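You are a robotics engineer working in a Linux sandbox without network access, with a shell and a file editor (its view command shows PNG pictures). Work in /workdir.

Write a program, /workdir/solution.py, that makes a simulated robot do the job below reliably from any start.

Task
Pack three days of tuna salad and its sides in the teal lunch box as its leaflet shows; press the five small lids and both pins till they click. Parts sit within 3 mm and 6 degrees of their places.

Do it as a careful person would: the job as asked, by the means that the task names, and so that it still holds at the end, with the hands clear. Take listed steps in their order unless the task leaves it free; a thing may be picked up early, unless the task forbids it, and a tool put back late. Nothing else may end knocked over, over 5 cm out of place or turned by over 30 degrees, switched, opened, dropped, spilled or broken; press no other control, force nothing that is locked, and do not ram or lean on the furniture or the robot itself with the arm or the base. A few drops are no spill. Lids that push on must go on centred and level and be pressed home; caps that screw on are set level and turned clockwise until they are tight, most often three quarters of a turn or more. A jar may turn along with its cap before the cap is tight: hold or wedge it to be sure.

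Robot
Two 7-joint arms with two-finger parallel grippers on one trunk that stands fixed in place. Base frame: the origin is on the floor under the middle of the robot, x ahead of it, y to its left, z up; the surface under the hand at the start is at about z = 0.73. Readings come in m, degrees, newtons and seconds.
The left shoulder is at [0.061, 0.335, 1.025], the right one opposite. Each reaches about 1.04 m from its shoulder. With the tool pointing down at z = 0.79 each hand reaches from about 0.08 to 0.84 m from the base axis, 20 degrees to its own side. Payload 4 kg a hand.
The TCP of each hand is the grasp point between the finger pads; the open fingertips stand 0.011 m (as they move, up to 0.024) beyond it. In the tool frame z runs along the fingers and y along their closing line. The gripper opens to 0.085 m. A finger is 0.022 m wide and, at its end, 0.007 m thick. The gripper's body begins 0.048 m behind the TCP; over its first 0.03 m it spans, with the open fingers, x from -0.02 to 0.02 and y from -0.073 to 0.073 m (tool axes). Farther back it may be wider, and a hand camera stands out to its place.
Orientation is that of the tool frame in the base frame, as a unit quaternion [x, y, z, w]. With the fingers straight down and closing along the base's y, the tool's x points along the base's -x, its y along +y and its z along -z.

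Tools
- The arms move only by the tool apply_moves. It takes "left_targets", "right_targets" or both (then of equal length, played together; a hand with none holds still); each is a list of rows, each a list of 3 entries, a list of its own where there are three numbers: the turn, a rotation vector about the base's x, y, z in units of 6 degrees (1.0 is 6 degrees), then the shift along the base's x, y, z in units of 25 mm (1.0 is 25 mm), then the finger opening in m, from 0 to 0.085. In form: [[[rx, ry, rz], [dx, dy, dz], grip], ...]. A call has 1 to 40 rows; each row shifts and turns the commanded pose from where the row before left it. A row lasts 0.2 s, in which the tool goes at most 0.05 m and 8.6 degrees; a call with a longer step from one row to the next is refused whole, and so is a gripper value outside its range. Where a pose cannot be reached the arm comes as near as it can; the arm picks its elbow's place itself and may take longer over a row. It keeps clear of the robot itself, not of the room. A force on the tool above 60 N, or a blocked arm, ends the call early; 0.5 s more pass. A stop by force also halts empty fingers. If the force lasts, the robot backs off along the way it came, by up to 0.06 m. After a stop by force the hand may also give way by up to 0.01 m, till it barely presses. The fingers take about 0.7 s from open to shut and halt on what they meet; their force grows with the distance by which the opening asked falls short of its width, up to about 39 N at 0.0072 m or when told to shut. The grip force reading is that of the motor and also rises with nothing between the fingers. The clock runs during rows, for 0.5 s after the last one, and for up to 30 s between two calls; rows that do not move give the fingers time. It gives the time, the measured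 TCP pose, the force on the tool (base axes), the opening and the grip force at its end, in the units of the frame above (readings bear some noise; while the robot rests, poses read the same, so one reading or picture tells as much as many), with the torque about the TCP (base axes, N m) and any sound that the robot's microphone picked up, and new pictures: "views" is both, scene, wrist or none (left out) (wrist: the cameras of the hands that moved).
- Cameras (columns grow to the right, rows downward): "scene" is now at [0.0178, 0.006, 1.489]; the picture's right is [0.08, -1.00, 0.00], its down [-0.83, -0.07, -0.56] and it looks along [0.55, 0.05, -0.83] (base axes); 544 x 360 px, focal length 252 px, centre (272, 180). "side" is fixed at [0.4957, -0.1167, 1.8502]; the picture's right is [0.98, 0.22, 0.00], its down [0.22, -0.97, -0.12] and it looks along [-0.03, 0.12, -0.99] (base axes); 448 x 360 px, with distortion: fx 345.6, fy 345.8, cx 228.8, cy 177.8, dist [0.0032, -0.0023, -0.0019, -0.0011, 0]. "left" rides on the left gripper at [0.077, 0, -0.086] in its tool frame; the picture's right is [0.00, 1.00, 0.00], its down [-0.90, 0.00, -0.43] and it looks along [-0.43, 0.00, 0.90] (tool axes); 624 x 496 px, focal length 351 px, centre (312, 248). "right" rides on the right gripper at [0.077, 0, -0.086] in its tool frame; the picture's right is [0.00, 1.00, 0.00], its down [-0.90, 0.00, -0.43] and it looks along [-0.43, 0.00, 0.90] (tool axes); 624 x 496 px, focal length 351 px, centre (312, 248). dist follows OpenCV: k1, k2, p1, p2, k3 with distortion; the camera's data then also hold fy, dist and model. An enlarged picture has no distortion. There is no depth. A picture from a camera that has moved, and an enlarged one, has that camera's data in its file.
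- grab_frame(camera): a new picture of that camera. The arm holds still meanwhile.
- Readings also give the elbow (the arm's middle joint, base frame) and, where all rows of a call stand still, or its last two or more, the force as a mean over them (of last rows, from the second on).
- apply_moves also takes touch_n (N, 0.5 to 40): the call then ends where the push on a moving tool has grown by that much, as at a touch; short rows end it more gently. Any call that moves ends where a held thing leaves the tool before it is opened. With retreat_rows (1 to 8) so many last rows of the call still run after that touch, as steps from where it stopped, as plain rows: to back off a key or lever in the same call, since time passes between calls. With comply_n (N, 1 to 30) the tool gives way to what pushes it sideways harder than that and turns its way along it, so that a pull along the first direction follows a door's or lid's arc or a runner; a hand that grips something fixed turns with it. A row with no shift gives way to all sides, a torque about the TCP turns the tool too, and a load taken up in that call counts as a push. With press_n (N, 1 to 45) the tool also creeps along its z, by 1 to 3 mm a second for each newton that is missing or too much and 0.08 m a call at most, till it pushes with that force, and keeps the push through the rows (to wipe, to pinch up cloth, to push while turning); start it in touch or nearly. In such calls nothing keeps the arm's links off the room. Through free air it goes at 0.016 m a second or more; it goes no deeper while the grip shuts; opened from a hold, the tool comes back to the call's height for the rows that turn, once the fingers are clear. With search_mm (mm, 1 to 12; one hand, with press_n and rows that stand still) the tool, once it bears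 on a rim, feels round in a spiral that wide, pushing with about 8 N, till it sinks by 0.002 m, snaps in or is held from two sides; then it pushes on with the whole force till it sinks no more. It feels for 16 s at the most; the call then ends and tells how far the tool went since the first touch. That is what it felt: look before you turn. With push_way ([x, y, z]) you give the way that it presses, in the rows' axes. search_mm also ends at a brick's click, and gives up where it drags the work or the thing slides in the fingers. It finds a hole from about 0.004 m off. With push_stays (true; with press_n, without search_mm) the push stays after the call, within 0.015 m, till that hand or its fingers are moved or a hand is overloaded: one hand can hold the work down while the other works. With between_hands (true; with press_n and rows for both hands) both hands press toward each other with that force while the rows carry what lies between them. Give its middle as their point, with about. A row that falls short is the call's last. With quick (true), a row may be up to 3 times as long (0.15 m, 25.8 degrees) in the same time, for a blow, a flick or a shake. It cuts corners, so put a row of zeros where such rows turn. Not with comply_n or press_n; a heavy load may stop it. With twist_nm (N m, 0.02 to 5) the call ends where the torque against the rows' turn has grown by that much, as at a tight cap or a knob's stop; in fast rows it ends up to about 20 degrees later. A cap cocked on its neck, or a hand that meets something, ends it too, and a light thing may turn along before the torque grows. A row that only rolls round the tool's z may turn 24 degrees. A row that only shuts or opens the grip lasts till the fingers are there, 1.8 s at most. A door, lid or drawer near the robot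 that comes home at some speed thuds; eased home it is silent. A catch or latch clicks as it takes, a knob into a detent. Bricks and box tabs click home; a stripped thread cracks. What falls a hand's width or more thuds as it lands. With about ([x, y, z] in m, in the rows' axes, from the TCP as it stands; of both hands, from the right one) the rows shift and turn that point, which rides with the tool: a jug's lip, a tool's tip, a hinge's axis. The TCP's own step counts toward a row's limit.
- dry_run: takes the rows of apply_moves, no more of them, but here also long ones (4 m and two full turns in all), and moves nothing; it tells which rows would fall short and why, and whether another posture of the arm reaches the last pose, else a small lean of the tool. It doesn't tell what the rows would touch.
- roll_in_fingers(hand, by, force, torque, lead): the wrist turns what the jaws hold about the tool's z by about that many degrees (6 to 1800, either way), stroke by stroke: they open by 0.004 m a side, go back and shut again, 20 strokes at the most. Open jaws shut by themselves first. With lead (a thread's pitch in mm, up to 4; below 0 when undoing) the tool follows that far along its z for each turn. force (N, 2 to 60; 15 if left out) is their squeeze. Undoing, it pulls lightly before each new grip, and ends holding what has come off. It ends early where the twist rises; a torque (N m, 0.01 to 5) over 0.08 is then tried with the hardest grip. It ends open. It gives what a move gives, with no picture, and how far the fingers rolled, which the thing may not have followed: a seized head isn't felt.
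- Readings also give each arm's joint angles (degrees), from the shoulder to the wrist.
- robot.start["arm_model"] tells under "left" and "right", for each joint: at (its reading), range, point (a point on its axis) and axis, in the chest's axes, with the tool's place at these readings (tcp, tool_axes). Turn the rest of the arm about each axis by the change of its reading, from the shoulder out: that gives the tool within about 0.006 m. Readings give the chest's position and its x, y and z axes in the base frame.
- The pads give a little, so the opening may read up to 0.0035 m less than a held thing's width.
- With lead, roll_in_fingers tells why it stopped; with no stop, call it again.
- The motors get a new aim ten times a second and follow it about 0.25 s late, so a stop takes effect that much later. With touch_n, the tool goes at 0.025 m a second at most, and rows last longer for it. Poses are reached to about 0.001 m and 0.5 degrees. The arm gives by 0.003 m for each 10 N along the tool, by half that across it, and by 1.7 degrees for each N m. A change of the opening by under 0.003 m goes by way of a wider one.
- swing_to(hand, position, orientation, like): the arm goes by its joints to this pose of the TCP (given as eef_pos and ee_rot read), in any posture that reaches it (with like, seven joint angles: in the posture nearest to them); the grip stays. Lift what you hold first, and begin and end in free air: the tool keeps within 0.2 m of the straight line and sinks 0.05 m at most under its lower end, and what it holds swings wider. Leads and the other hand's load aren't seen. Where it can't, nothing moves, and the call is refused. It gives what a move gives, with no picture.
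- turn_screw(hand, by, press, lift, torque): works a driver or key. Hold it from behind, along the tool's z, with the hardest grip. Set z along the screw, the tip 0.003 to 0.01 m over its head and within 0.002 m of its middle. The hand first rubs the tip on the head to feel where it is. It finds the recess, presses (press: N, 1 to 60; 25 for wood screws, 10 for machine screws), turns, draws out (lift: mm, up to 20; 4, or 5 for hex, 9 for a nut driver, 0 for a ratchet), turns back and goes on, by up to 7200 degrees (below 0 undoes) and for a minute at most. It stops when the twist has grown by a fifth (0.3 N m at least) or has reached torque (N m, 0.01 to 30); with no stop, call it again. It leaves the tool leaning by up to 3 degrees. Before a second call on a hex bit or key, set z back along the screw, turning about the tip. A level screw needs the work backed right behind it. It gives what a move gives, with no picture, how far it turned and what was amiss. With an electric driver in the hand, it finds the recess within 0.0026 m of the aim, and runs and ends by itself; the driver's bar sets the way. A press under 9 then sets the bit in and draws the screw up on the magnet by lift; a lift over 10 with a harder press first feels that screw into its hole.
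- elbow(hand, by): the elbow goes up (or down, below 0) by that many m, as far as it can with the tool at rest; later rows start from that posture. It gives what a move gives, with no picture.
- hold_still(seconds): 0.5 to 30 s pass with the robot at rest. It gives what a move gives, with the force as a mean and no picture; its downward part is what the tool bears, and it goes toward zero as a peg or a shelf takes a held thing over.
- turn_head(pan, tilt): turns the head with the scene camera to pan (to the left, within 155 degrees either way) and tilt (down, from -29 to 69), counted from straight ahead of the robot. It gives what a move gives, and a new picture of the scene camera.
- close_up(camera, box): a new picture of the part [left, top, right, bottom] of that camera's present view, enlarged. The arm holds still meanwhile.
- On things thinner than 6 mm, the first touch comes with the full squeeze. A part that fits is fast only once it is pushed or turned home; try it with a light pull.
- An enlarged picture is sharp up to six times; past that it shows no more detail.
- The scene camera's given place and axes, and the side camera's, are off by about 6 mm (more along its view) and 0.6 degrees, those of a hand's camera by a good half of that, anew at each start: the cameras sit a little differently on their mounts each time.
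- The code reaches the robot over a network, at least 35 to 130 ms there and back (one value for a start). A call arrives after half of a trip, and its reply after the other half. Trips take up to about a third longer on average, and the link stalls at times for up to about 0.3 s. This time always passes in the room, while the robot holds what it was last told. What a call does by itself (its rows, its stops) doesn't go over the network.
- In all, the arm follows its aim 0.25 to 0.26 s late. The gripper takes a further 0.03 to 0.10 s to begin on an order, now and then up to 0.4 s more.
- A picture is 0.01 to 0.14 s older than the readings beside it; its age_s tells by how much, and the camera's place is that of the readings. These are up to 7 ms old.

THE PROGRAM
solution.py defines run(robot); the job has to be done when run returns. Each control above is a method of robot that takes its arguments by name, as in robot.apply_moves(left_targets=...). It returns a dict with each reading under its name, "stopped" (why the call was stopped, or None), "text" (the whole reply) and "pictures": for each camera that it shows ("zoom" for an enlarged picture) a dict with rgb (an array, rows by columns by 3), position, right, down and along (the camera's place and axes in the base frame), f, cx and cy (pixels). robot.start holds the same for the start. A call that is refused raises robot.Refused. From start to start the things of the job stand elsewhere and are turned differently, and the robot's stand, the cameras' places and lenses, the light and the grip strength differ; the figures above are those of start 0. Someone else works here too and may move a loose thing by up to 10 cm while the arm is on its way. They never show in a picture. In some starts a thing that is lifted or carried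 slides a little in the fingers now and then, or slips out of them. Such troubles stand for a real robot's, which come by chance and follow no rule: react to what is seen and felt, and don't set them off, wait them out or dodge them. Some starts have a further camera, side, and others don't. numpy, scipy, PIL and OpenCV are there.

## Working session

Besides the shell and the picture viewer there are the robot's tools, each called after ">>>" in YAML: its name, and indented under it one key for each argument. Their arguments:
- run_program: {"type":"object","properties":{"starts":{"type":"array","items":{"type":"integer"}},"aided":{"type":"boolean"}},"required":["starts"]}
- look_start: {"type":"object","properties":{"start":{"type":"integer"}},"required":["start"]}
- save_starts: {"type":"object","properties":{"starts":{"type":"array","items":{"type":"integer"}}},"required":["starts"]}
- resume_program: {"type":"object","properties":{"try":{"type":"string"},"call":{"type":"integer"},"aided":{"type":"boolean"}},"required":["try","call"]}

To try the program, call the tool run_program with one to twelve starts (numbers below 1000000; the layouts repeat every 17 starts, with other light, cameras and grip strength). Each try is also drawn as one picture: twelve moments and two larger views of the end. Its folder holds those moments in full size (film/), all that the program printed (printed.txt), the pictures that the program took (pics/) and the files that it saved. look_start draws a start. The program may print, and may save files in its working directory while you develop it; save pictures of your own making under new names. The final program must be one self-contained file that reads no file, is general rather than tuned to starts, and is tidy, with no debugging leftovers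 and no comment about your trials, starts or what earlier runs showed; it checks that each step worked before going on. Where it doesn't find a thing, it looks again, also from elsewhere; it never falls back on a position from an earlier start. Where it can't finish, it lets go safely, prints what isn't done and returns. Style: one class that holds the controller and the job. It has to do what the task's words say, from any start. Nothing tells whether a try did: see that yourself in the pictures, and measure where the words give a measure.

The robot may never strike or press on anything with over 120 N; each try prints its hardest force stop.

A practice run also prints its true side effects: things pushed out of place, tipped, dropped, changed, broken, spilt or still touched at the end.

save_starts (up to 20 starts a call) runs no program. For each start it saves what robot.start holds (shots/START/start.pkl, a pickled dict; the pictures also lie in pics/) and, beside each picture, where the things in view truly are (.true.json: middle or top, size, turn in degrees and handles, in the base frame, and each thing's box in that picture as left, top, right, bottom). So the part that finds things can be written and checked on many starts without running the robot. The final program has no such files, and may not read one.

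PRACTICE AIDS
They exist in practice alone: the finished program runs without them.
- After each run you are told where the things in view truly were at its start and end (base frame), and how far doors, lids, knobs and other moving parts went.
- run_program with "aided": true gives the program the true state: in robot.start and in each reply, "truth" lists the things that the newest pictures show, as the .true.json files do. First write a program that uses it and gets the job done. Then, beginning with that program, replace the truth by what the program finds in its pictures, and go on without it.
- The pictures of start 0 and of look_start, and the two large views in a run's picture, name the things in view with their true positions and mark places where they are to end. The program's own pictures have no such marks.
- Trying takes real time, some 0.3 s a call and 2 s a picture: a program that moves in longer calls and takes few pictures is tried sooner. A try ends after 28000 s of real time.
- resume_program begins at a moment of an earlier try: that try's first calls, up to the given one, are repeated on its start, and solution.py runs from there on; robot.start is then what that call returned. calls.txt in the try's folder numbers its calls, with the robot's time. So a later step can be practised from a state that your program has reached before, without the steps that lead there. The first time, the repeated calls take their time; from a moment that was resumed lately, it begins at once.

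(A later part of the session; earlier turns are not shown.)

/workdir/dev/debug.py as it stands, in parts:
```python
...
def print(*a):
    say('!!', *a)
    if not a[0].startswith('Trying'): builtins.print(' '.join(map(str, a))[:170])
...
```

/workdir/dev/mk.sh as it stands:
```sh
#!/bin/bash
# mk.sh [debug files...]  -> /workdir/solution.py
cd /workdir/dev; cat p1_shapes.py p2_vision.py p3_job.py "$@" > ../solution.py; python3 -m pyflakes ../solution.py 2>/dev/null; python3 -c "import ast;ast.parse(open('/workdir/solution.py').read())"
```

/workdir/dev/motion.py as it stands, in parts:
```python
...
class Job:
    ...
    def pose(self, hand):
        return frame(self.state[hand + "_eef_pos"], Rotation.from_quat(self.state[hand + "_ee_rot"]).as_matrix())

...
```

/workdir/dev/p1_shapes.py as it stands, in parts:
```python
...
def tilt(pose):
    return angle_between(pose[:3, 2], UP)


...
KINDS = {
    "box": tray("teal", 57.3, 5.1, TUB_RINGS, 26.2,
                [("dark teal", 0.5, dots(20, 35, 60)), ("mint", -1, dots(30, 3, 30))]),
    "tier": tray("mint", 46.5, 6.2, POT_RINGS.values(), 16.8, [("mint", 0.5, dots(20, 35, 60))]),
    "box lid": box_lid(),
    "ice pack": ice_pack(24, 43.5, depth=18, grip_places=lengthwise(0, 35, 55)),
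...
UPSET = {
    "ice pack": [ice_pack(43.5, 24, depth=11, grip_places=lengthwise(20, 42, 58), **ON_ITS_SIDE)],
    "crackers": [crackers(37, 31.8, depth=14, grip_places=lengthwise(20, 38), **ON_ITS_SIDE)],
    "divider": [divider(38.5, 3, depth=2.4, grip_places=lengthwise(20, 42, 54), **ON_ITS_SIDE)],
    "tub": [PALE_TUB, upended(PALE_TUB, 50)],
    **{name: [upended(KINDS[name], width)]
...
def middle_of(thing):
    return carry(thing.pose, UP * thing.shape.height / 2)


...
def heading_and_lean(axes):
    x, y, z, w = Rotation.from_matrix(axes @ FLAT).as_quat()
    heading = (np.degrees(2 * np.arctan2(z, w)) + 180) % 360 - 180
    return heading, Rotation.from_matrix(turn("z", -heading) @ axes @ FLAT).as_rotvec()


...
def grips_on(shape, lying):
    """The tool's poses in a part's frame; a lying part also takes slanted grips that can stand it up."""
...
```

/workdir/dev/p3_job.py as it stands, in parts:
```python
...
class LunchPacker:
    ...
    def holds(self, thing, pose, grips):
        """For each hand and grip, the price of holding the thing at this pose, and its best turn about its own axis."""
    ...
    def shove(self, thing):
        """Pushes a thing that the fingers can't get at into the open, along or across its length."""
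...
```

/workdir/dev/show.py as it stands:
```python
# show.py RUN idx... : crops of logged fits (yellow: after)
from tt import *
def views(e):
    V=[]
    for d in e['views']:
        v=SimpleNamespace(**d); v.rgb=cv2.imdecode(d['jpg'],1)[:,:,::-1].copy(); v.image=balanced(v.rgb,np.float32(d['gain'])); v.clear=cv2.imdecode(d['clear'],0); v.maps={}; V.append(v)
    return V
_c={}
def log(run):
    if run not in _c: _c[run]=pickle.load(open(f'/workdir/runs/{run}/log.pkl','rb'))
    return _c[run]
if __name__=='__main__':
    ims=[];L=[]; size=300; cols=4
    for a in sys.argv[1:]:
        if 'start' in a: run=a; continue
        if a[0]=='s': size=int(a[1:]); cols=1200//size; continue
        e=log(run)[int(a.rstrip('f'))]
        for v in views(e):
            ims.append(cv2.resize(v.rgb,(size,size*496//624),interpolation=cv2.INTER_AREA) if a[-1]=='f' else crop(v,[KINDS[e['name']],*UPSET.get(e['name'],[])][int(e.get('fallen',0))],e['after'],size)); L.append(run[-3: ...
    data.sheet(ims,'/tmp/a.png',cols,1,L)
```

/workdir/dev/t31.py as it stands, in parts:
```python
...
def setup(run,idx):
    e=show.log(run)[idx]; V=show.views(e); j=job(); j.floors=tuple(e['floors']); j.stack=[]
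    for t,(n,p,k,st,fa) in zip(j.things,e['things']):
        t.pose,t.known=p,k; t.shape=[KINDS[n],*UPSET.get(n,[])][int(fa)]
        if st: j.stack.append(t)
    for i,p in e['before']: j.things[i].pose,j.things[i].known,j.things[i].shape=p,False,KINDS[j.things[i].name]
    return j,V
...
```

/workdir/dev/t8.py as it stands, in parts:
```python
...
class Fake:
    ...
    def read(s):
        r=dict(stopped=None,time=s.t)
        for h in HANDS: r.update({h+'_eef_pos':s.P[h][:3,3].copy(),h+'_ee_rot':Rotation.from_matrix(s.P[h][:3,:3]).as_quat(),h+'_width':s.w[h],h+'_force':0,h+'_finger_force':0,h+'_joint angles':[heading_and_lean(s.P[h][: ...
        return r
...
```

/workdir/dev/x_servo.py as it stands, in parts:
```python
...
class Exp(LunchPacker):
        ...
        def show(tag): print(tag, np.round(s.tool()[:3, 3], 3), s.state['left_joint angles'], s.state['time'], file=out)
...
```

```bash
cd /workdir/dev; export OMP_NUM_THREADS=1; sed -i "s/h+'_joint angles':\[heading_and_lean(s.P\[h\]\[:3,:3\])\[0\]\]\*7/h+'_joint angles':[0]*6+[heading_and_lean(s.P[h][:3,:3])[0]]/" t8.py
cat > t34.py <<'EOF'
# offline: shove choice with a fake robot
from t31 import *
import pickle,time,sys
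cases=[('022_start35',5,'ice pack'),('022_start36',3,'ice pack'),('022_start37',84,'divider')]
for run,idx,name in cases:
    L=show.log(run); e=L[idx]; j,V=setup(run,idx); m=[q for q in L if q['tag']=='map'][0]; j.clutter,j.board=m['clutter'],m['board']
    for t,(n,p,k,st,fa) in zip(j.things,e['things']): t.pose,t.known,t.shape=p,k,[KINDS[n],*UPSET.get(n,[])][int(fa)]
    t=j.things[e['before'][0][0]]
    j.use=lambda h:print('use',h); j.travel=lambda g:print('travel',g[:3,3].round(3),heading_and_lean(g[:3,:3])[0].round()); j.creep=lambda g,pace:print('creep',g[-1][:3,3].round(3)); j.tool=lambda:np.eye(4); j.move=lambda g,**k:0; j.back_off=lambda s:0
    t0=time.time(); print(name,middle_of(t).round(3),'tilt',tilt(t.pose).round(),t.shape.fallen,'box',j.things[0].pose[:3,3].round(3),'price',j.holds(t,t.pose,grips_on(t.shape,False)).prices.min()); j.shove(t); print(time.time()-t0)
EOF
python3 t34.py; python3 -c "import t14; print(t14.RUNS)"; time python3 t8.py '019_start5$' '019_start8$' | grep -v "^    \|done" | cut -c1-170
```

```text
ice pack [0.451 0.198 0.754] tilt 0.0 True box [0.552 0.195 0.742] price 36.13706554884226
use left
travel [0.45  0.293 0.811] 0.0
creep [0.45  0.293 0.763]
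creep [ 0.    -0.117  0.   ]
4.181138515472412
ice pack [0.509 0.121 0.768] tilt 35.0 False box [0.602 0.095 0.742] price inf
use left
travel [0.509 0.026 0.838] 0.0
creep [0.509 0.026 0.764]
creep [-0.     0.027  0.   ]
2.9174766540527344
divider [0.406 0.238 0.757] tilt 0.0 True box [0.599 0.21  0.743] price 16.125868074861064
use left
travel [0.406 0.325 0.803] 0.0
creep [0.406 0.325 0.776]
creep [ 0.    -0.047  0.   ]
3.9515509605407715
['014_start1', '014_start2', '014_start4', '014_start5', '014_start6', '014_start8', '014_start9', '014_start10', '014_start13', '014_start15', '016_start17', '016_start18', '016_start19', '016_start21', '016_start22', '016_start23', '016_start25', '016_start27', '018_start0', '018_start1', '018_start13', '018_start2', '018_start4', '018_start8', '018_start9', '019_start10', '019_start11', '019_start12', '019_start13', '019_start14', '019_start15', '019_start16', '019_start3', '019_start5', '019_start6', '019_start7', '019_start8', '020_start10', '020_start12', '020_start34', '020_start35', '020_start36', '020_start37', '020_start38', '020_start40', '020_start41', '020_start43', '020_start5', '020_start8', '021_start10', '021_start12', '021_start5', '022_start34', '022_start35', '022_start36', '022_start37', '022_start38', '022_start40', '022_start41', '022_start43', '022_start8', '023_start35', '023_start36', '023_start44', '023_start45', '023_start46', '023_start47', '023_start48', '023_start49', '023_start50', '023_start51']
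===== 019_start5 t=461 views 65 calls 198 span 0.734
  plan ice pack left [0.525, 0.177, 0.792] h-89 l0 -> [0.677, 0.154, 0.797] h-89 l0 FINAL (0.6s) t=0 o9 z0.87 o5
  plan tub left [0.591, -0.137, 0.786] h63 l20 -> [0.618, 0.213, 0.791] h-53 l20 FINAL (2.0s) t=16 o9
!! SPAN 0.7266655421257628 [0.633, 0.001, 0.84] h-6 l11
!! SPAN 0.7305719840147862 [0.629, -0.013, 0.84] h2 l12
!! SPAN 0.7328003836175127 [0.625, -0.027, 0.84] h10 l13
!! SPAN 0.733206811309469 [0.621, -0.041, 0.84] h17 l14
!! SPAN 0.7317037664861097 [0.617, -0.055, 0.84] h25 l15
!! SPAN 0.728263904249231 [0.613, -0.068, 0.84] h33 l16 z0.86 o7
  plan tub right [0.689, -0.189, 0.786] h-45 l10 -> [0.614, 0.151, 0.791] h46 l10 FINAL (2.0s) t=36 o9 z0.86 o5
  plan tub left [0.526, -0.227, 0.786] h63 l20 -> [0.619, 0.093, 0.791] h55 l20 FINAL (2.1s) t=58 o9 z0.86 o6
  plan orange lid left [0.592, -0.062, 0.763] h-99 l0 -> [0.615, 0.216, 0.803] h-53 l0 FINAL (1.8s) t=82 o9 z0.84 o4
  plan orange lid right [0.662, -0.309, 0.752] h90 l10 -> [0.614, 0.151, 0.804] h46 l10 FINAL (1.6s) t=99 o9 z0.84 o4
  plan orange lid right [0.542, -0.362, 0.751] h-72 l0 -> [0.617, 0.09, 0.803] h127 l0 FINAL (4.8s) t=119 o9 z0.84 o4
  plan tier left [0.59, 0.428, 0.788] h-89 l0 -> [0.571, 0.153, 0.84] h-89 l0 FINAL (0.2s) t=150 o9 z0.87 o9
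  plan mustard right [0.698, -0.073, 0.785] h-9 l20 -> [0.604, 0.215, 0.843] h46 l20 FINAL (4.6s) t=173 o9 z0.90 o5
  plan mayonnaise right [0.788, -0.134, 0.763] h3 l23 -> [0.581, -0.049, 0.775] h-45 l21 rest (13.3s) t=193 o9 z0.83 o9
  plan mayonnaise right [0.593, -0.061, 0.772] h-45 l39 -> [0.665, 0.209, 0.839] h64 l45 FINAL (17.7s) t=207 o9 z0.90
!! SPAN 0.7276829772125645 [0.605, -0.016, 0.904] h-27 l25
!! SPAN 0.7326360521452124 [0.609, -0.001, 0.904] h-21 l20
!! SPAN 0.7343316855760381 [0.613, 0.014, 0.904] h-15 l16
!! SPAN 0.7328228145623443 [0.617, 0.029, 0.904] h-9 l11
!! SPAN 0.7282444512957624 [0.621, 0.044, 0.904] h-3 l6 o4
  plan red lid left [0.506, -0.103, 0.767] h-90 l0 -> [0.608, 0.219, 0.853] h55 l0 FINAL (2.6s) t=226 o9 z0.89 o4
  plan red lid right [0.442, -0.329, 0.755] h9 l0 -> [0.556, -0.002, 0.767] h72 l0 rest (7.3s) t=249 o9 z0.82 o9
  plan red lid left [0.556, -0.002, 0.767] h-99 l0 -> [0.67, 0.22, 0.853] h55 l0 FINAL (2.7s) t=266 o9 z0.89 o4
  plan onion left [0.497, -0.036, 0.786] h-27 l0 -> [0.609, 0.087, 0.844] h-53 l0 FINAL (2.4s) t=289 o9 z0.90 o6
  plan celery left [0.442, -0.209, 0.786] h-117 l0 -> [0.671, 0.088, 0.844] h-53 l0 FINAL (1.9s) t=305 o9 z0.90 o6
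  plan divider left [0.467, 0.185, 0.795] h91 l10 -> [0.643, 0.186, 0.849] h1 l10 FINAL (0.4s) t=321 o9 z0.91 o6
  plan divider left [0.427, 0.184, 0.795] h91 l10 -> [0.643, 0.12, 0.849] h1 l10 FINAL (0.4s) t=347 o9 z0.91 o8
  plan crackers left [0.471, 0.052, 0.793] h1 l0 -> [0.64, 0.153, 0.851] h1 l0 FINAL (0.7s) t=371 o9 z0.91 o4
  plan box lid left [0.484, 0.458, 0.784] h-90 l10 -> [0.64, 0.15, 0.877] h-89 l10 FINAL (0.2s) t=392 o9 z0.90 o9
  plan pin left [0.44, -0.017, 0.833] h-117 l10 -> [0.639, 0.266, 0.874] h91 l10 FINAL (2.1s) t=415 o9 z0.96 o5
  plan pin right [0.439, -0.063, 0.833] h-18 l10 -> [0.641, 0.041, 0.874] h91 l10 FINAL (2.2s) t=436 o9 z0.96 o5
!! The lunch box is packed and pinned shut.
The lunch box is packed and pinned shut.
===== 019_start8 t=543 views 73 calls 238 span 0.705
#0 identify 37s tub [0.769, -0.18, 0.737] t17 ; celery [0.707, -0.333, 0.743] t80 ; box [0.678, 0.128, 0.742] t0 ; tier [0.661, 0.383, 0.742] t0 ; box lid [0.489, 0.382, 
mapped 0 4891 (np.float64(0.73), np.float64(0.742))
  plan ice pack left [0.526, 0.132, 0.792] h-90 l0 -> [0.716, 0.13, 0.797] h-87 l0 FINAL (0.7s) t=0 o9 z0.87 o5
  plan tub right [0.719, -0.095, 0.786] h-36 l10 -> [0.54, 0.072, 0.786] h90 l10 rest (6.5s) t=16 o9 z0.86 o9
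  plan tub left [0.539, 0.072, 0.786] h-108 l10 -> [0.653, 0.188, 0.791] h-51 l10 FINAL (2.1s) t=38 o9 z0.86 o6
  plan tub right [0.775, -0.18, 0.779] h-0 l16 -> [0.539, 0.146, 0.785] h81 l33 rest (6.4s) t=60 o9 z0.86 o8
  plan tub left [0.54, 0.152, 0.787] h-63 l0 -> [0.655, 0.127, 0.792] h-42 l0 FINAL (2.0s) t=79 o9 z0.86 o7
  plan tub right [0.522, -0.371, 0.775] h-72 l0 -> [0.54, 0.074, 0.787] h90 l0 rest (6.9s) t=100 o9 z0.84 o9
  plan tub left [0.542, 0.073, 0.786] h-18 l10 -> [0.659, 0.066, 0.791] h57 l10 FINAL (1.6s) t=119 o9 z0.86 o6
  plan orange lid left [0.6, -0.077, 0.763] h-99 l0 -> [0.651, 0.19, 0.803] h-51 l0 FINAL (1.2s) t=141 o9 z0.84 o4
  plan orange lid left [0.598, -0.165, 0.764] h-0 l10 -> [0.653, 0.129, 0.804] h-42 l10 FINAL (1.2s) t=158 o9 z0.84 o4
  plan orange lid right [0.629, -0.371, 0.751] h-72 l0 -> [0.538, 0.074, 0.763] h-27 l0 rest (4.3s) t=173 o9 z0.82 o9
  plan orange lid left [0.541, 0.074, 0.764] h-0 l10 -> [0.66, 0.067, 0.804] h57 l10 FINAL (1.6s) t=190 o9 z0.84 o4
  plan tier left [0.592, 0.383, 0.788] h-90 l0 -> [0.61, 0.124, 0.84] h-87 l0 FINAL (0.1s) t=215 o9 z0.87 o9
  plan mustard left [0.434, -0.358, 0.773] h-72 l20 -> [0.64, 0.188, 0.843] h48 l20 FINAL (4.5s) t=238 o9 z0.90 o5
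  plan mayonnaise left [0.526, -0.075, 0.786] h-108 l0 -> [0.706, 0.196, 0.844] h57 l0 FINAL (1.8s) t=256 o9 z0.90 o5
  plan red lid left [0.448, -0.181, 0.767] h-117 l0 -> [0.644, 0.192, 0.853] h57 l0 FINAL (2.0s) t=278 o9 z0.89 o4
  plan red lid right [0.579, -0.244, 0.767] h-18 l0 -> [0.512, -0.06, 0.767] h-18 l0 rest (6.3s) t=298 o9 z0.82 o9
  plan red lid left [0.512, -0.06, 0.767] h18 l0 -> [0.706, 0.196, 0.853] h57 l0 FINAL (2.0s) t=314 o9 z0.89 o4
  plan onion right [0.643, -0.24, 0.786] h-54 l0 -> [0.51, -0.058, 0.786] h90 l0 rest (6.7s) t=334 o9 z0.84 o9
  plan onion left [0.51, -0.058, 0.786] h18 l0 -> [0.651, 0.061, 0.844] h-51 l0 FINAL (2.0s) t=354 o9 z0.90 o6
  plan celery right [0.708, -0.369, 0.761] h-84 l36 -> [0.703, 0.07, 0.839] h-33 l45 FINAL (14.2s) t=376 o9 z0.90 o4
  plan divider left [0.468, 0.137, 0.795] h90 l0 -> [0.677, 0.161, 0.849] h3 l0 FINAL (0.4s) t=397 o9 z0.91 o6
  plan divider right [0.428, 0.131, 0.795] h90 l20 -> [0.674, 0.095, 0.848] h3 l20 FINAL (0.3s) t=424 o9 z0.91 o8
  plan crackers left [0.471, 0.007, 0.793] h0 l0 -> [0.678, 0.128, 0.851] h3 l0 FINAL (0.5s) t=456 o9 z0.91 o4
  plan box lid left [0.489, 0.382, 0.784] h-90 l0 -> [0.678, 0.128, 0.877] h-87 l0 FINAL (0.1s) t=477 o9 z0.90 o9
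  plan pin left [0.442, -0.055, 0.832] h-99 l10 -> [0.672, 0.241, 0.874] h-87 l10 FINAL (1.9s) t=500 o9 z0.96 o5
  plan pin right [0.435, -0.106, 0.832] h-18 l20 -> [0.684, 0.012, 0.874] h84 l20 FINAL (2.0s) t=517 o9 z0.96 o7
!! The lunch box is packed and pinned shut.
real	2m16.673s
user	3m28.482s
sys	0m0.794s
```

```bash
cd /workdir; dev/mk.sh debug.py
```

```text
(no output)
```

>>> run_program:
  starts: [52,53,54,55,56,57,58,59,60,61,62,63]

```text
start 52: the program ran to its end; ended at 758 s after 335 calls; force stops 0; side effects: none; picture: runs/025_start52/film.png
truly, at the start (base frame, m): teal lunch box middle [0.552, 0.195, 0.771], turned -90.0 degrees; ice pack middle [0.438, 0.22, 0.764], turned -90.0 degrees; tuna salad tub middle [0.536, -0.271, 0.75], turned 12.0 degrees; tuna salad tub middle [0.686, -0.066, 0.756], turned 2.0 degrees; tuna salad tub middle [0.507, -0.158, 0.762], turned -83.0 degrees; green upper tier middle [0.574, 0.47, 0.765], turned -90.0 degrees; tier divider middle [0.34, 0.225, 0.765], turned 0.0 degrees; tier divider middle [0.38, 0.225, 0.765], turned 0.0 degrees; mayonnaise pot middle [0.431, -0.133, 0.759], turned 138.0 degrees; mustard pot middle [0.317, -0.231, 0.747], turned -8.0 degrees; diced celery pot middle [0.682, -0.155, 0.747], turned -60.0 degrees; diced onion pot middle [0.42, -0.049, 0.759], turned 140.0 degrees; cracker stack middle [0.382, 0.095, 0.761], turned -90.0 degrees; lunch box lid middle [0.402, 0.47, 0.758], turned -90.0 degrees; salad tub lid middle [0.419, -0.292, 0.735], turned 90.0 degrees; salad tub lid middle [0.573, 0.002, 0.747], turned 102.0 degrees
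truly, at the end (base frame, m): teal lunch box middle [0.553, 0.194, 0.771], turned -90.0 degrees; ice pack middle [0.59, 0.194, 0.769], turned -90.0 degrees; tuna salad tub middle [0.529, 0.13, 0.767], turned -168.0 degrees; tuna salad tub middle [0.53, 0.258, 0.767], turned 111.0 degrees; tuna salad tub middle [0.528, 0.194, 0.767], turned -10.0 degrees; green upper tier middle [0.553, 0.195, 0.817], turned -90.0 degrees; tier divider middle [0.553, 0.162, 0.819], turned 90.0 degrees; tier divider middle [0.552, 0.228, 0.819], turned 90.0 degrees; mayonnaise pot middle [0.583, 0.261, 0.817], turned -50.0 degrees; mustard pot middle [0.522, 0.261, 0.817], turned -179.0 degrees; diced celery pot middle [0.584, 0.129, 0.817], turned -68.0 degrees; diced onion pot middle [0.521, 0.129, 0.817], turned -165.0 degrees; cracker stack middle [0.553, 0.196, 0.819], turned -90.0 degrees; lunch box lid middle [0.553, 0.195, 0.851], turned -90.0 degrees; salad tub lid middle [0.529, 0.13, 0.787], turned -144.0 degrees; salad tub lid middle [0.53, 0.258, 0.787], turned 149.0 degrees
The lunch box is packed and pinned shut.

start 53: the program ran to its end; ended at 714 s after 321 calls; force stops 0; side effects: none; picture: runs/025_start53/film.png
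truly, at the start (base frame, m): teal lunch box middle [0.602, 0.095, 0.771], turned -90.0 degrees; ice pack middle [0.488, 0.12, 0.764], turned -90.0 degrees; tuna salad tub middle [0.628, -0.087, 0.762], turned -102.0 degrees; tuna salad tub middle [0.652, -0.178, 0.762], turned -90.0 degrees; tuna salad tub middle [0.652, -0.266, 0.762], turned -90.0 degrees; green upper tier middle [0.633, 0.434, 0.765], turned 91.0 degrees; tier divider middle [0.39, 0.125, 0.765], turned 0.0 degrees; tier divider middle [0.43, 0.125, 0.765], turned 0.0 degrees; mayonnaise pot middle [0.593, -0.378, 0.747], turned 56.0 degrees; mustard pot middle [0.473, -0.094, 0.759], turned -116.0 degrees; diced celery pot middle [0.491, -0.364, 0.747], turned 172.0 degrees; diced onion pot middle [0.729, -0.324, 0.747], turned 87.0 degrees; cracker stack middle [0.461, 0.24, 0.761], turned -70.0 degrees; lunch box lid middle [0.454, 0.428, 0.758], turned -96.0 degrees; salad tub lid middle [0.732, -0.241, 0.742], turned -111.0 degrees; salad tub lid middle [0.56, -0.178, 0.747], turned -90.0 degrees
truly, at the end (base frame, m): teal lunch box middle [0.602, 0.095, 0.771], turned -90.0 degrees; ice pack middle [0.64, 0.094, 0.769], turned -90.0 degrees; tuna salad tub middle [0.577, 0.158, 0.767], turned -12.0 degrees; tuna salad tub middle [0.578, 0.094, 0.767], turned 9.0 degrees; tuna salad tub middle [0.579, 0.032, 0.767], turned 26.0 degrees; green upper tier middle [0.601, 0.094, 0.817], turned 90.0 degrees; tier divider middle [0.602, 0.062, 0.819], turned -90.0 degrees; tier divider middle [0.601, 0.127, 0.819], turned -90.0 degrees; mayonnaise pot middle [0.633, 0.16, 0.817], turned 165.0 degrees; mustard pot middle [0.571, 0.161, 0.817], turned 46.0 degrees; diced celery pot middle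 [0.632, 0.028, 0.817], turned -161.0 degrees; diced onion pot middle [0.57, 0.028, 0.817], turned 99.0 degrees; cracker stack middle [0.602, 0.093, 0.819], turned -90.0 degrees; lunch box lid middle [0.601, 0.095, 0.851], turned -90.0 degrees; salad tub lid middle [0.578, 0.094, 0.787], turned -66.0 degrees; salad tub lid middle [0.577, 0.158, 0.787], turned 153.0 degrees
The lunch box is packed and pinned shut.

start 54: the program ran to its end; ended at 739 s after 350 calls; force stops 0; side effects: none; picture: runs/025_start54/film.png
truly, at the start (base frame, m): teal lunch box middle [0.598, 0.209, 0.771], turned -90.0 degrees; ice pack middle [0.484, 0.234, 0.764], turned -90.0 degrees; tuna salad tub middle [0.648, 0.024, 0.762], turned -90.0 degrees; tuna salad tub middle [0.648, -0.064, 0.762], turned -90.0 degrees; tuna salad tub middle [0.749, -0.157, 0.75], turned 167.0 degrees; green upper tier middle [0.619, 0.484, 0.765], turned -90.0 degrees; tier divider middle [0.386, 0.238, 0.765], turned 0.0 degrees; tier divider middle [0.426, 0.238, 0.765], turned 0.0 degrees; mayonnaise pot middle [0.468, -0.183, 0.759], turned 14.0 degrees; mustard pot middle [0.578, -0.059, 0.759], turned 58.0 degrees; diced celery pot middle [0.67, -0.147, 0.759], turned 170.0 degrees; diced onion pot middle [0.407, -0.251, 0.747], turned -126.0 degrees; cracker stack middle [0.428, 0.109, 0.761], turned -90.0 degrees; lunch box lid middle [0.447, 0.483, 0.758], turned -90.0 degrees; salad tub lid middle [0.556, 0.024, 0.747], turned -90.0 degrees; salad tub lid middle [0.493, -0.297, 0.735], turned -18.0 degrees
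truly, at the end (base frame, m): teal lunch box middle [0.598, 0.208, 0.771], turned -90.0 degrees; ice pack middle [0.636, 0.208, 0.769], turned -90.0 degrees; tuna salad tub middle [0.573, 0.27, 0.767], turned -36.0 degrees; tuna salad tub middle [0.575, 0.208, 0.767], turned -54.0 degrees; tuna salad tub middle [0.574, 0.144, 0.767], turned -41.0 degrees; green upper tier middle [0.598, 0.208, 0.817], turned -90.0 degrees; tier divider middle [0.597, 0.241, 0.819], turned -90.0 degrees; tier divider middle [0.598, 0.175, 0.819], turned -90.0 degrees; mayonnaise pot middle [0.629, 0.273, 0.817], turned -175.0 degrees; mustard pot middle [0.567, 0.274, 0.817], turned -149.0 degrees; diced celery pot middle [0.628, 0.142, 0.817], turned 161.0 degrees; diced onion pot middle [0.566, 0.142, 0.817], turned -53.0 degrees; cracker stack middle [0.597, 0.207, 0.819], turned -90.0 degrees; lunch box lid middle [0.598, 0.208, 0.851], turned -90.0 degrees; salad tub lid middle [0.573, 0.27, 0.787], turned 63.0 degrees; salad tub lid middle [0.575, 0.208, 0.787], turned -131.0 degrees
The lunch box is packed and pinned shut.

start 55: the program ran to its end; ended at 848 s after 370 calls; force stops 0; side effects: none; picture: runs/025_start55/film.png
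truly, at the start (base frame, m): teal lunch box middle [0.652, 0.095, 0.771], turned -90.0 degrees; ice pack middle [0.538, 0.12, 0.764], turned -90.0 degrees; tuna salad tub middle [0.792, -0.233, 0.75], turned -109.0 degrees; tuna salad tub middle [0.699, -0.148, 0.762], turned 31.0 degrees; tuna salad tub middle [0.592, -0.379, 0.75], turned 117.0 degrees; green upper tier middle [0.669, 0.459, 0.765], turned 92.0 degrees; tier divider middle [0.44, 0.125, 0.765], turned 0.0 degrees; tier divider middle [0.48, 0.125, 0.765], turned 0.0 degrees; mayonnaise pot middle [0.675, -0.077, 0.759], turned -78.0 degrees; mustard pot middle [0.748, -0.359, 0.747], turned -6.0 degrees; diced celery pot middle [0.467, -0.334, 0.747], turned 148.0 degrees; diced onion pot middle [0.68, -0.251, 0.759], turned -27.0 degrees; cracker stack middle [0.482, -0.005, 0.761], turned -90.0 degrees; lunch box lid middle [0.48, 0.415, 0.758], turned -78.0 degrees; salad tub lid middle [0.581, -0.084, 0.747], turned -29.0 degrees; salad tub lid middle [0.61, -0.178, 0.747], turned -90.0 degrees
truly, at the end (base frame, m): teal lunch box middle [0.653, 0.095, 0.771], turned -90.0 degrees; ice pack middle [0.69, 0.094, 0.769], turned -90.0 degrees; tuna salad tub middle [0.628, 0.095, 0.767], turned -72.0 degrees; tuna salad tub middle [0.628, 0.158, 0.767], turned -148.0 degrees; tuna salad tub middle [0.629, 0.033, 0.767], turned -117.0 degrees; green upper tier middle [0.652, 0.095, 0.817], turned 90.0 degrees; tier divider middle [0.652, 0.129, 0.819], turned -90.0 degrees; mayonnaise pot middle [0.683, 0.162, 0.817], turned 39.0 degrees; mustard pot middle [0.621, 0.161, 0.817], turned 132.0 degrees; diced celery pot middle [0.684, 0.029, 0.817], turned 142.0 degrees; diced onion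 pot middle [0.622, 0.029, 0.817], turned -27.0 degrees; cracker stack middle [0.652, 0.095, 0.819], turned -90.0 degrees; lunch box lid middle [0.653, 0.095, 0.851], turned -90.0 degrees; salad tub lid middle [0.628, 0.158, 0.787], turned 26.0 degrees; salad tub lid middle [0.628, 0.095, 0.787], turned -45.0 degrees; salad tub lid middle [0.629, 0.033, 0.787], turned -90.0 degrees
The lunch box is packed and pinned shut.

start 56: the program ran to its end; ended at 817 s after 344 calls; force stops 0; side effects: none; picture: runs/025_start56/film.png
truly, at the start (base frame, m): teal lunch box middle [0.64, 0.153, 0.771], turned -89.0 degrees; ice pack middle [0.525, 0.177, 0.764], turned -89.0 degrees; tuna salad tub middle [0.69, -0.19, 0.762], turned -61.0 degrees; tuna salad tub middle [0.589, -0.14, 0.762], turned -179.0 degrees; tuna salad tub middle [0.524, -0.23, 0.762], turned -65.0 degrees; green upper tier middle [0.659, 0.428, 0.765], turned -89.0 degrees; tier divider middle [0.427, 0.181, 0.765], turned 1.0 degrees; tier divider middle [0.467, 0.181, 0.765], turned 1.0 degrees; mayonnaise pot middle [0.441, -0.209, 0.759], turned 179.0 degrees; mustard pot middle [0.497, -0.036, 0.759], turned 48.0 degrees; diced celery pot middle [0.703, -0.074, 0.759], turned -131.0 degrees; diced onion pot middle [0.784, -0.135, 0.746], turned 95.0 degrees; cracker stack middle [0.471, 0.052, 0.761], turned -89.0 degrees; lunch box lid middle [0.484, 0.461, 0.758], turned -90.0 degrees; salad tub lid middle [0.662, -0.306, 0.735], turned -45.0 degrees; salad tub lid middle [0.592, -0.062, 0.747], turned -86.0 degrees
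truly, at the end (base frame, m): teal lunch box middle [0.64, 0.153, 0.771], turned -89.0 degrees; ice pack middle [0.678, 0.155, 0.769], turned -89.0 degrees; tuna salad tub middle [0.617, 0.153, 0.767], turned 31.0 degrees; tuna salad tub middle [0.616, 0.217, 0.767], turned 65.0 degrees; tuna salad tub middle [0.617, 0.089, 0.767], turned -74.0 degrees; green upper tier middle [0.64, 0.154, 0.817], turned -90.0 degrees; tier divider middle [0.641, 0.121, 0.819], turned 90.0 degrees; tier divider middle [0.64, 0.186, 0.819], turned 90.0 degrees; mayonnaise pot middle [0.67, 0.22, 0.817], turned -10.0 degrees; mustard pot middle [0.609, 0.22, 0.817], turned 129.0 degrees; diced celery pot middle [0.671, 0.088, 0.817], turned -139.0 degrees; diced onion pot middle [0.61, 0.087, 0.817], turned 173.0 degrees; cracker stack middle [0.64, 0.154, 0.819], turned -89.0 degrees; lunch box lid middle [0.64, 0.154, 0.851], turned -90.0 degrees; salad tub lid middle [0.617, 0.153, 0.787], turned -90.0 degrees; salad tub lid middle [0.616, 0.217, 0.787], turned -40.0 degrees
The lunch box is packed and pinned shut.

start 57: the program ran to its end; ended at 743 s after 333 calls; force stops 0; side effects: none; picture: runs/025_start57/film.png
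truly, at the start (base frame, m): teal lunch box middle [0.594, 0.161, 0.771], turned -89.0 degrees; ice pack middle [0.479, 0.183, 0.764], turned -89.0 degrees; tuna salad tub middle [0.648, -0.022, 0.762], turned -89.0 degrees; tuna salad tub middle [0.745, -0.117, 0.75], turned 24.0 degrees; tuna salad tub middle [0.595, -0.229, 0.762], turned -39.0 degrees; green upper tier middle [0.632, 0.509, 0.765], turned 175.0 degrees; tier divider middle [0.381, 0.186, 0.765], turned 1.0 degrees; tier divider middle [0.421, 0.187, 0.765], turned 1.0 degrees; mayonnaise pot middle [0.454, -0.061, 0.759], turned -39.0 degrees; mustard pot middle [0.681, -0.29, 0.747], turned -10.0 degrees; diced celery pot middle [0.495, -0.292, 0.747], turned -163.0 degrees; diced onion pot middle [0.657, -0.097, 0.759], turned -135.0 degrees; cracker stack middle [0.454, 0.07, 0.761], turned 99.0 degrees; lunch box lid middle [0.396, 0.501, 0.757], turned 94.0 degrees; salad tub lid middle [0.556, -0.025, 0.747], turned -89.0 degrees; salad tub lid middle [0.559, -0.113, 0.747], turned -89.0 degrees
truly, at the end (base frame, m): teal lunch box middle [0.595, 0.161, 0.771], turned -89.0 degrees; ice pack middle [0.633, 0.161, 0.769], turned -89.0 degrees; tuna salad tub middle [0.569, 0.224, 0.767], turned 156.0 degrees; tuna salad tub middle [0.571, 0.161, 0.767], turned 71.0 degrees; tuna salad tub middle [0.572, 0.098, 0.767], turned 71.0 degrees; green upper tier middle [0.595, 0.162, 0.817], turned 91.0 degrees; tier divider middle [0.596, 0.129, 0.819], turned 91.0 degrees; tier divider middle [0.594, 0.194, 0.819], turned 91.0 degrees; mayonnaise pot middle [0.624, 0.228, 0.817], turned 70.0 degrees; mustard pot middle [0.562, 0.228, 0.817], turned -54.0 degrees; diced celery pot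 middle [0.627, 0.097, 0.817], turned -170.0 degrees; diced onion pot middle [0.565, 0.095, 0.817], turned -97.0 degrees; cracker stack middle [0.594, 0.163, 0.819], turned 91.0 degrees; lunch box lid middle [0.594, 0.162, 0.851], turned 91.0 degrees; salad tub lid middle [0.569, 0.224, 0.787], turned -51.0 degrees; salad tub lid middle [0.572, 0.161, 0.787], turned 66.0 degrees
The lunch box is packed and pinned shut.

start 58: the program ran to its end; ended at 780 s after 350 calls; force stops 0; side effects: none; picture: runs/025_start58/film.png
truly, at the start (base frame, m): teal lunch box middle [0.6, 0.196, 0.771], turned -90.0 degrees; ice pack middle [0.486, 0.221, 0.764], turned -90.0 degrees; tuna salad tub middle [0.636, -0.052, 0.762], turned -19.0 degrees; tuna salad tub middle [0.733, -0.101, 0.75], turned 173.0 degrees; tuna salad tub middle [0.736, -0.18, 0.75], turned -110.0 degrees; green upper tier middle [0.622, 0.471, 0.765], turned -90.0 degrees; tier divider middle [0.388, 0.226, 0.765], turned 0.0 degrees; tier divider middle [0.428, 0.226, 0.765], turned 0.0 degrees; mayonnaise pot middle [0.443, -0.092, 0.759], turned 148.0 degrees; mustard pot middle [0.537, -0.175, 0.759], turned 91.0 degrees; diced celery pot middle [0.362, -0.232, 0.747], turned -114.0 degrees; diced onion pot middle [0.582, -0.261, 0.747], turned 5.0 degrees; cracker stack middle [0.43, 0.096, 0.761], turned -90.0 degrees; lunch box lid middle [0.421, 0.552, 0.757], turned -83.0 degrees; salad tub lid middle [0.515, -0.007, 0.747], turned 137.0 degrees; salad tub lid middle [0.372, -0.085, 0.747], turned -6.0 degrees
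truly, at the end (base frame, m): teal lunch box middle [0.6, 0.196, 0.771], turned -90.0 degrees; ice pack middle [0.637, 0.195, 0.769], turned -90.0 degrees; tuna salad tub middle [0.576, 0.259, 0.767], turned -136.0 degrees; tuna salad tub middle [0.577, 0.197, 0.767], turned -107.0 degrees; tuna salad tub middle [0.577, 0.133, 0.767], turned 53.0 degrees; green upper tier middle [0.6, 0.195, 0.817], turned -90.0 degrees; tier divider middle [0.6, 0.228, 0.819], turned 90.0 degrees; tier divider middle [0.6, 0.163, 0.819], turned 90.0 degrees; mayonnaise pot middle [0.632, 0.261, 0.817], turned -42.0 degrees; mustard pot middle [0.569, 0.261, 0.817], turned -17.0 degrees; diced celery pot middle [0.631, 0.129, 0.817], turned -104.0 degrees; diced onion pot middle [0.569, 0.129, 0.817], turned -174.0 degrees; cracker stack middle [0.601, 0.196, 0.819], turned -90.0 degrees; lunch box lid middle [0.601, 0.195, 0.851], turned -90.0 degrees; salad tub lid middle [0.576, 0.259, 0.787], turned -178.0 degrees; salad tub lid middle [0.577, 0.197, 0.787], turned 67.0 degrees
The lunch box is packed and pinned shut.

start 59: the program ran to its end; ended at 1128 s after 474 calls; force stops 0; side effects: none; picture: runs/025_start59/film.png
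truly, at the start (base frame, m): teal lunch box middle [0.679, 0.128, 0.771], turned -87.0 degrees; ice pack middle [0.527, 0.132, 0.764], turned -90.0 degrees; tuna salad tub middle [0.721, -0.097, 0.762], turned -172.0 degrees; tuna salad tub middle [0.522, -0.371, 0.75], turned 156.0 degrees; tuna salad tub middle [0.775, -0.18, 0.756], turned -50.0 degrees; green upper tier middle [0.661, 0.383, 0.765], turned -90.0 degrees; tier divider middle [0.429, 0.136, 0.765], turned 0.0 degrees; tier divider middle [0.469, 0.137, 0.765], turned 0.0 degrees; mayonnaise pot middle [0.526, -0.075, 0.759], turned 127.0 degrees; mustard pot middle [0.435, -0.364, 0.747], turned 93.0 degrees; diced celery pot middle [0.708, -0.349, 0.746], turned -178.0 degrees; diced onion pot middle [0.643, -0.24, 0.759], turned -1.0 degrees; cracker stack middle [0.471, 0.007, 0.761], turned -90.0 degrees; lunch box lid middle [0.489, 0.382, 0.758], turned -90.0 degrees; salad tub lid middle [0.6, -0.078, 0.747], turned -90.0 degrees; salad tub lid middle [0.6, -0.166, 0.747], turned -90.0 degrees
truly, at the end (base frame, m): teal lunch box middle [0.679, 0.128, 0.771], turned -87.0 degrees; ice pack middle [0.716, 0.131, 0.769], turned -87.0 degrees; tuna salad tub middle [0.651, 0.189, 0.767], turned 173.0 degrees; tuna salad tub middle [0.658, 0.063, 0.767], turned 43.0 degrees; tuna salad tub middle [0.654, 0.126, 0.767], turned -87.0 degrees; green upper tier middle [0.679, 0.128, 0.817], turned -87.0 degrees; tier divider middle [0.681, 0.095, 0.819], turned -87.0 degrees; tier divider middle [0.677, 0.161, 0.819], turned -87.0 degrees; mayonnaise pot middle [0.705, 0.196, 0.817], turned -60.0 degrees; mustard pot middle [0.644, 0.192, 0.817], turned -146.0 degrees; diced celery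 pot middle [0.713, 0.064, 0.817], turned -131.0 degrees; diced onion pot middle [0.651, 0.061, 0.817], turned -160.0 degrees; cracker stack middle [0.678, 0.128, 0.819], turned -87.0 degrees; lunch box lid middle [0.679, 0.128, 0.851], turned -87.0 degrees; salad tub lid middle [0.651, 0.189, 0.787], turned -41.0 degrees; salad tub lid middle [0.654, 0.126, 0.787], turned -131.0 degrees
The lunch box is packed and pinned shut.

start 60: the program ran to its end; ended at 795 s after 345 calls; force stops 0; side effects: none; picture: runs/025_start60/film.png
truly, at the start (base frame, m): teal lunch box middle [0.602, 0.195, 0.771], turned -90.0 degrees; ice pack middle [0.488, 0.22, 0.764], turned -90.0 degrees; tuna salad tub middle [0.625, -0.253, 0.75], turned 179.0 degrees; tuna salad tub middle [0.704, -0.089, 0.762], turned 136.0 degrees; tuna salad tub middle [0.652, -0.166, 0.762], turned -90.0 degrees; green upper tier middle [0.624, 0.47, 0.765], turned -90.0 degrees; tier divider middle [0.39, 0.225, 0.765], turned 0.0 degrees; tier divider middle [0.43, 0.225, 0.765], turned 0.0 degrees; mayonnaise pot middle [0.482, 0.023, 0.759], turned -90.0 degrees; mustard pot middle [0.733, -0.222, 0.747], turned -32.0 degrees; diced celery pot middle [0.405, -0.255, 0.747], turned 143.0 degrees; diced onion pot middle [0.588, -0.07, 0.759], turned -76.0 degrees; cracker stack middle [0.432, 0.095, 0.761], turned -90.0 degrees; lunch box lid middle [0.452, 0.47, 0.758], turned -90.0 degrees; salad tub lid middle [0.56, 0.01, 0.747], turned -90.0 degrees; salad tub lid middle [0.512, -0.276, 0.735], turned 158.0 degrees
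truly, at the end (base frame, m): teal lunch box middle [0.602, 0.195, 0.771], turned -90.0 degrees; ice pack middle [0.64, 0.196, 0.769], turned -90.0 degrees; tuna salad tub middle [0.578, 0.133, 0.767], turned 179.0 degrees; tuna salad tub middle [0.577, 0.258, 0.767], turned -8.0 degrees; tuna salad tub middle [0.577, 0.195, 0.767], turned -8.0 degrees; green upper tier middle [0.602, 0.195, 0.817], turned -90.0 degrees; tier divider middle [0.603, 0.227, 0.819], turned -90.0 degrees; tier divider middle [0.603, 0.162, 0.819], turned -90.0 degrees; mayonnaise pot middle [0.633, 0.261, 0.817], turned 64.0 degrees; mustard pot middle [0.571, 0.261, 0.817], turned -86.0 degrees; diced celery pot middle [0.634, 0.129, 0.817], turned -86.0 degrees; diced onion pot middle [0.572, 0.128, 0.817], turned -30.0 degrees; cracker stack middle [0.602, 0.194, 0.819], turned -90.0 degrees; lunch box lid middle [0.602, 0.195, 0.851], turned -90.0 degrees; salad tub lid middle [0.577, 0.258, 0.787], turned -45.0 degrees; salad tub lid middle [0.577, 0.195, 0.787], turned -74.0 degrees
The lunch box is packed and pinned shut.

start 61: the program ran to its end; ended at 762 s after 344 calls; force stops 0; side effects: none; picture: runs/025_start61/film.png
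truly, at the start (base frame, m): teal lunch box middle [0.502, 0.245, 0.771], turned -90.0 degrees; ice pack middle [0.388, 0.27, 0.764], turned -90.0 degrees; tuna salad tub middle [0.638, -0.021, 0.756], turned -160.0 degrees; tuna salad tub middle [0.54, 0.068, 0.762], turned -2.0 degrees; tuna salad tub middle [0.471, -0.021, 0.762], turned -35.0 degrees; green upper tier middle [0.524, 0.52, 0.765], turned -90.0 degrees; tier divider middle [0.29, 0.275, 0.765], turned 0.0 degrees; tier divider middle [0.33, 0.275, 0.765], turned 0.0 degrees; mayonnaise pot middle [0.366, 0.078, 0.759], turned -122.0 degrees; mustard pot middle [0.375, -0.063, 0.759], turned 144.0 degrees; diced celery pot middle [0.33, -0.204, 0.747], turned 131.0 degrees; diced onion pot middle [0.399, -0.209, 0.747], turned -11.0 degrees; cracker stack middle [0.332, 0.145, 0.761], turned -90.0 degrees; lunch box lid middle [0.352, 0.52, 0.758], turned -90.0 degrees; salad tub lid middle [0.46, 0.06, 0.747], turned -90.0 degrees; salad tub lid middle [0.758, -0.069, 0.735], turned 3.0 degrees
truly, at the end (base frame, m): teal lunch box middle [0.502, 0.245, 0.771], turned -90.0 degrees; ice pack middle [0.54, 0.245, 0.769], turned -90.0 degrees; tuna salad tub middle [0.479, 0.245, 0.767], turned -34.0 degrees; tuna salad tub middle [0.478, 0.308, 0.767], turned 52.0 degrees; tuna salad tub middle [0.477, 0.182, 0.767], turned 135.0 degrees; green upper tier middle [0.502, 0.245, 0.817], turned -90.0 degrees; tier divider middle [0.503, 0.212, 0.819], turned -90.0 degrees; tier divider middle [0.502, 0.278, 0.819], turned 90.0 degrees; mayonnaise pot middle [0.534, 0.31, 0.817], turned 59.0 degrees; mustard pot middle [0.471, 0.31, 0.817], turned -46.0 degrees; diced celery pot middle [0.533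, 0.179, 0.817], turned -156.0 degrees; diced onion pot middle [0.471, 0.179, 0.817], turned 61.0 degrees; cracker stack middle [0.502, 0.244, 0.819], turned -90.0 degrees; lunch box lid middle [0.503, 0.244, 0.851], turned -90.0 degrees; salad tub lid middle [0.478, 0.308, 0.787], turned -45.0 degrees; salad tub lid middle [0.479, 0.245, 0.787], turned 48.0 degrees
The lunch box is packed and pinned shut.

start 62: the program ran to its end; ended at 716 s after 333 calls; force stops 0; side effects: none; picture: runs/025_start62/film.png
truly, at the start (base frame, m): teal lunch box middle [0.602, 0.245, 0.771], turned -90.0 degrees; ice pack middle [0.488, 0.27, 0.764], turned -90.0 degrees; tuna salad tub middle [0.745, -0.147, 0.75], turned -175.0 degrees; tuna salad tub middle [0.652, -0.028, 0.762], turned -90.0 degrees; tuna salad tub middle [0.652, -0.116, 0.762], turned -90.0 degrees; green upper tier middle [0.624, 0.52, 0.765], turned -90.0 degrees; tier divider middle [0.39, 0.275, 0.765], turned 0.0 degrees; tier divider middle [0.43, 0.275, 0.765], turned 0.0 degrees; mayonnaise pot middle [0.612, 0.072, 0.759], turned 30.0 degrees; mustard pot middle [0.373, -0.192, 0.747], turned 13.0 degrees; diced celery pot middle [0.618, -0.188, 0.747], turned 86.0 degrees; diced onion pot middle [0.529, -0.19, 0.747], turned 21.0 degrees; cracker stack middle [0.432, 0.145, 0.761], turned -90.0 degrees; lunch box lid middle [0.452, 0.52, 0.758], turned -90.0 degrees; salad tub lid middle [0.455, -0.123, 0.747], turned 16.0 degrees; salad tub lid middle [0.56, -0.028, 0.747], turned -90.0 degrees
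truly, at the end (base frame, m): teal lunch box middle [0.601, 0.245, 0.771], turned -90.0 degrees; ice pack middle [0.64, 0.243, 0.769], turned -90.0 degrees; tuna salad tub middle [0.576, 0.182, 0.767], turned 96.0 degrees; tuna salad tub middle [0.578, 0.307, 0.767], turned 152.0 degrees; tuna salad tub middle [0.576, 0.245, 0.767], turned -100.0 degrees; green upper tier middle [0.602, 0.245, 0.817], turned -91.0 degrees; tier divider middle [0.603, 0.278, 0.819], turned 89.0 degrees; tier divider middle [0.601, 0.211, 0.819], turned 89.0 degrees; mayonnaise pot middle [0.633, 0.31, 0.817], turned 173.0 degrees; mustard pot middle [0.571, 0.311, 0.817], turned -168.0 degrees; diced celery pot middle [0.631, 0.178, 0.817], turned 112.0 degrees; diced onion pot middle [0.57, 0.178, 0.817], turned 20.0 degrees; cracker stack middle [0.601, 0.245, 0.819], turned -91.0 degrees; lunch box lid middle [0.602, 0.244, 0.851], turned -91.0 degrees; salad tub lid middle [0.576, 0.182, 0.787], turned 79.0 degrees; salad tub lid middle [0.578, 0.307, 0.787], turned -46.0 degrees
The lunch box is packed and pinned shut.

start 63: the program did not end by itself; ended at 434 s after 197 calls; force stops 0; side effects: none; picture: runs/025_start63/film.png
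truly, at the start (base frame, m): teal lunch box middle [0.552, 0.145, 0.771], turned -90.0 degrees; ice pack middle [0.438, 0.17, 0.764], turned -90.0 degrees; tuna salad tub middle [0.602, -0.04, 0.762], turned -90.0 degrees; tuna salad tub middle [0.63, -0.12, 0.762], turned 24.0 degrees; tuna salad tub middle [0.684, -0.247, 0.756], turned -28.0 degrees; green upper tier middle [0.574, 0.42, 0.765], turned -90.0 degrees; tier divider middle [0.34, 0.175, 0.765], turned 0.0 degrees; tier divider middle [0.38, 0.175, 0.765], turned 0.0 degrees; mayonnaise pot middle [0.41, -0.082, 0.759], turned 2.0 degrees; mustard pot middle [0.353, -0.226, 0.759], turned -109.0 degrees; diced celery pot middle [0.55, -0.289, 0.747], turned -114.0 degrees; diced onion pot middle [0.432, -0.231, 0.759], turned -90.0 degrees; cracker stack middle [0.382, 0.045, 0.761], turned -90.0 degrees; lunch box lid middle [0.402, 0.42, 0.758], turned -90.0 degrees; salad tub lid middle [0.507, -0.057, 0.747], turned -70.0 degrees; salad tub lid middle [0.42, -0.319, 0.735], turned -61.0 degrees
truly, at the end (base frame, m): teal lunch box middle [0.552, 0.145, 0.771], turned -90.0 degrees; ice pack middle [0.589, 0.144, 0.769], turned -90.0 degrees; tuna salad tub middle [0.527, 0.209, 0.767], turned 172.0 degrees; tuna salad tub middle [0.528, 0.144, 0.767], turned 68.0 degrees; tuna salad tub middle [0.529, 0.082, 0.767], turned 90.0 degrees; green upper tier middle [0.532, 0.421, 0.771], turned -90.0 degrees; tier divider middle [0.34, 0.175, 0.765], turned 0.0 degrees; tier divider middle [0.38, 0.175, 0.765], turned 0.0 degrees; mayonnaise pot middle [0.41, -0.082, 0.759], turned 2.0 degrees; mustard pot middle [0.353, -0.226, 0.759], turned -109.0 degrees; diced celery pot middle [0.55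, -0.289, 0.747], turned -114.0 degrees; diced onion pot middle [0.432, -0.231, 0.759], turned -90.0 degrees; cracker stack middle [0.382, 0.045, 0.761], turned -90.0 degrees; lunch box lid middle [0.402, 0.42, 0.758], turned -90.0 degrees; salad tub lid middle [0.527, 0.209, 0.787], turned -34.0 degrees; salad tub lid middle [0.529, 0.082, 0.787], turned 64.0 degrees
```

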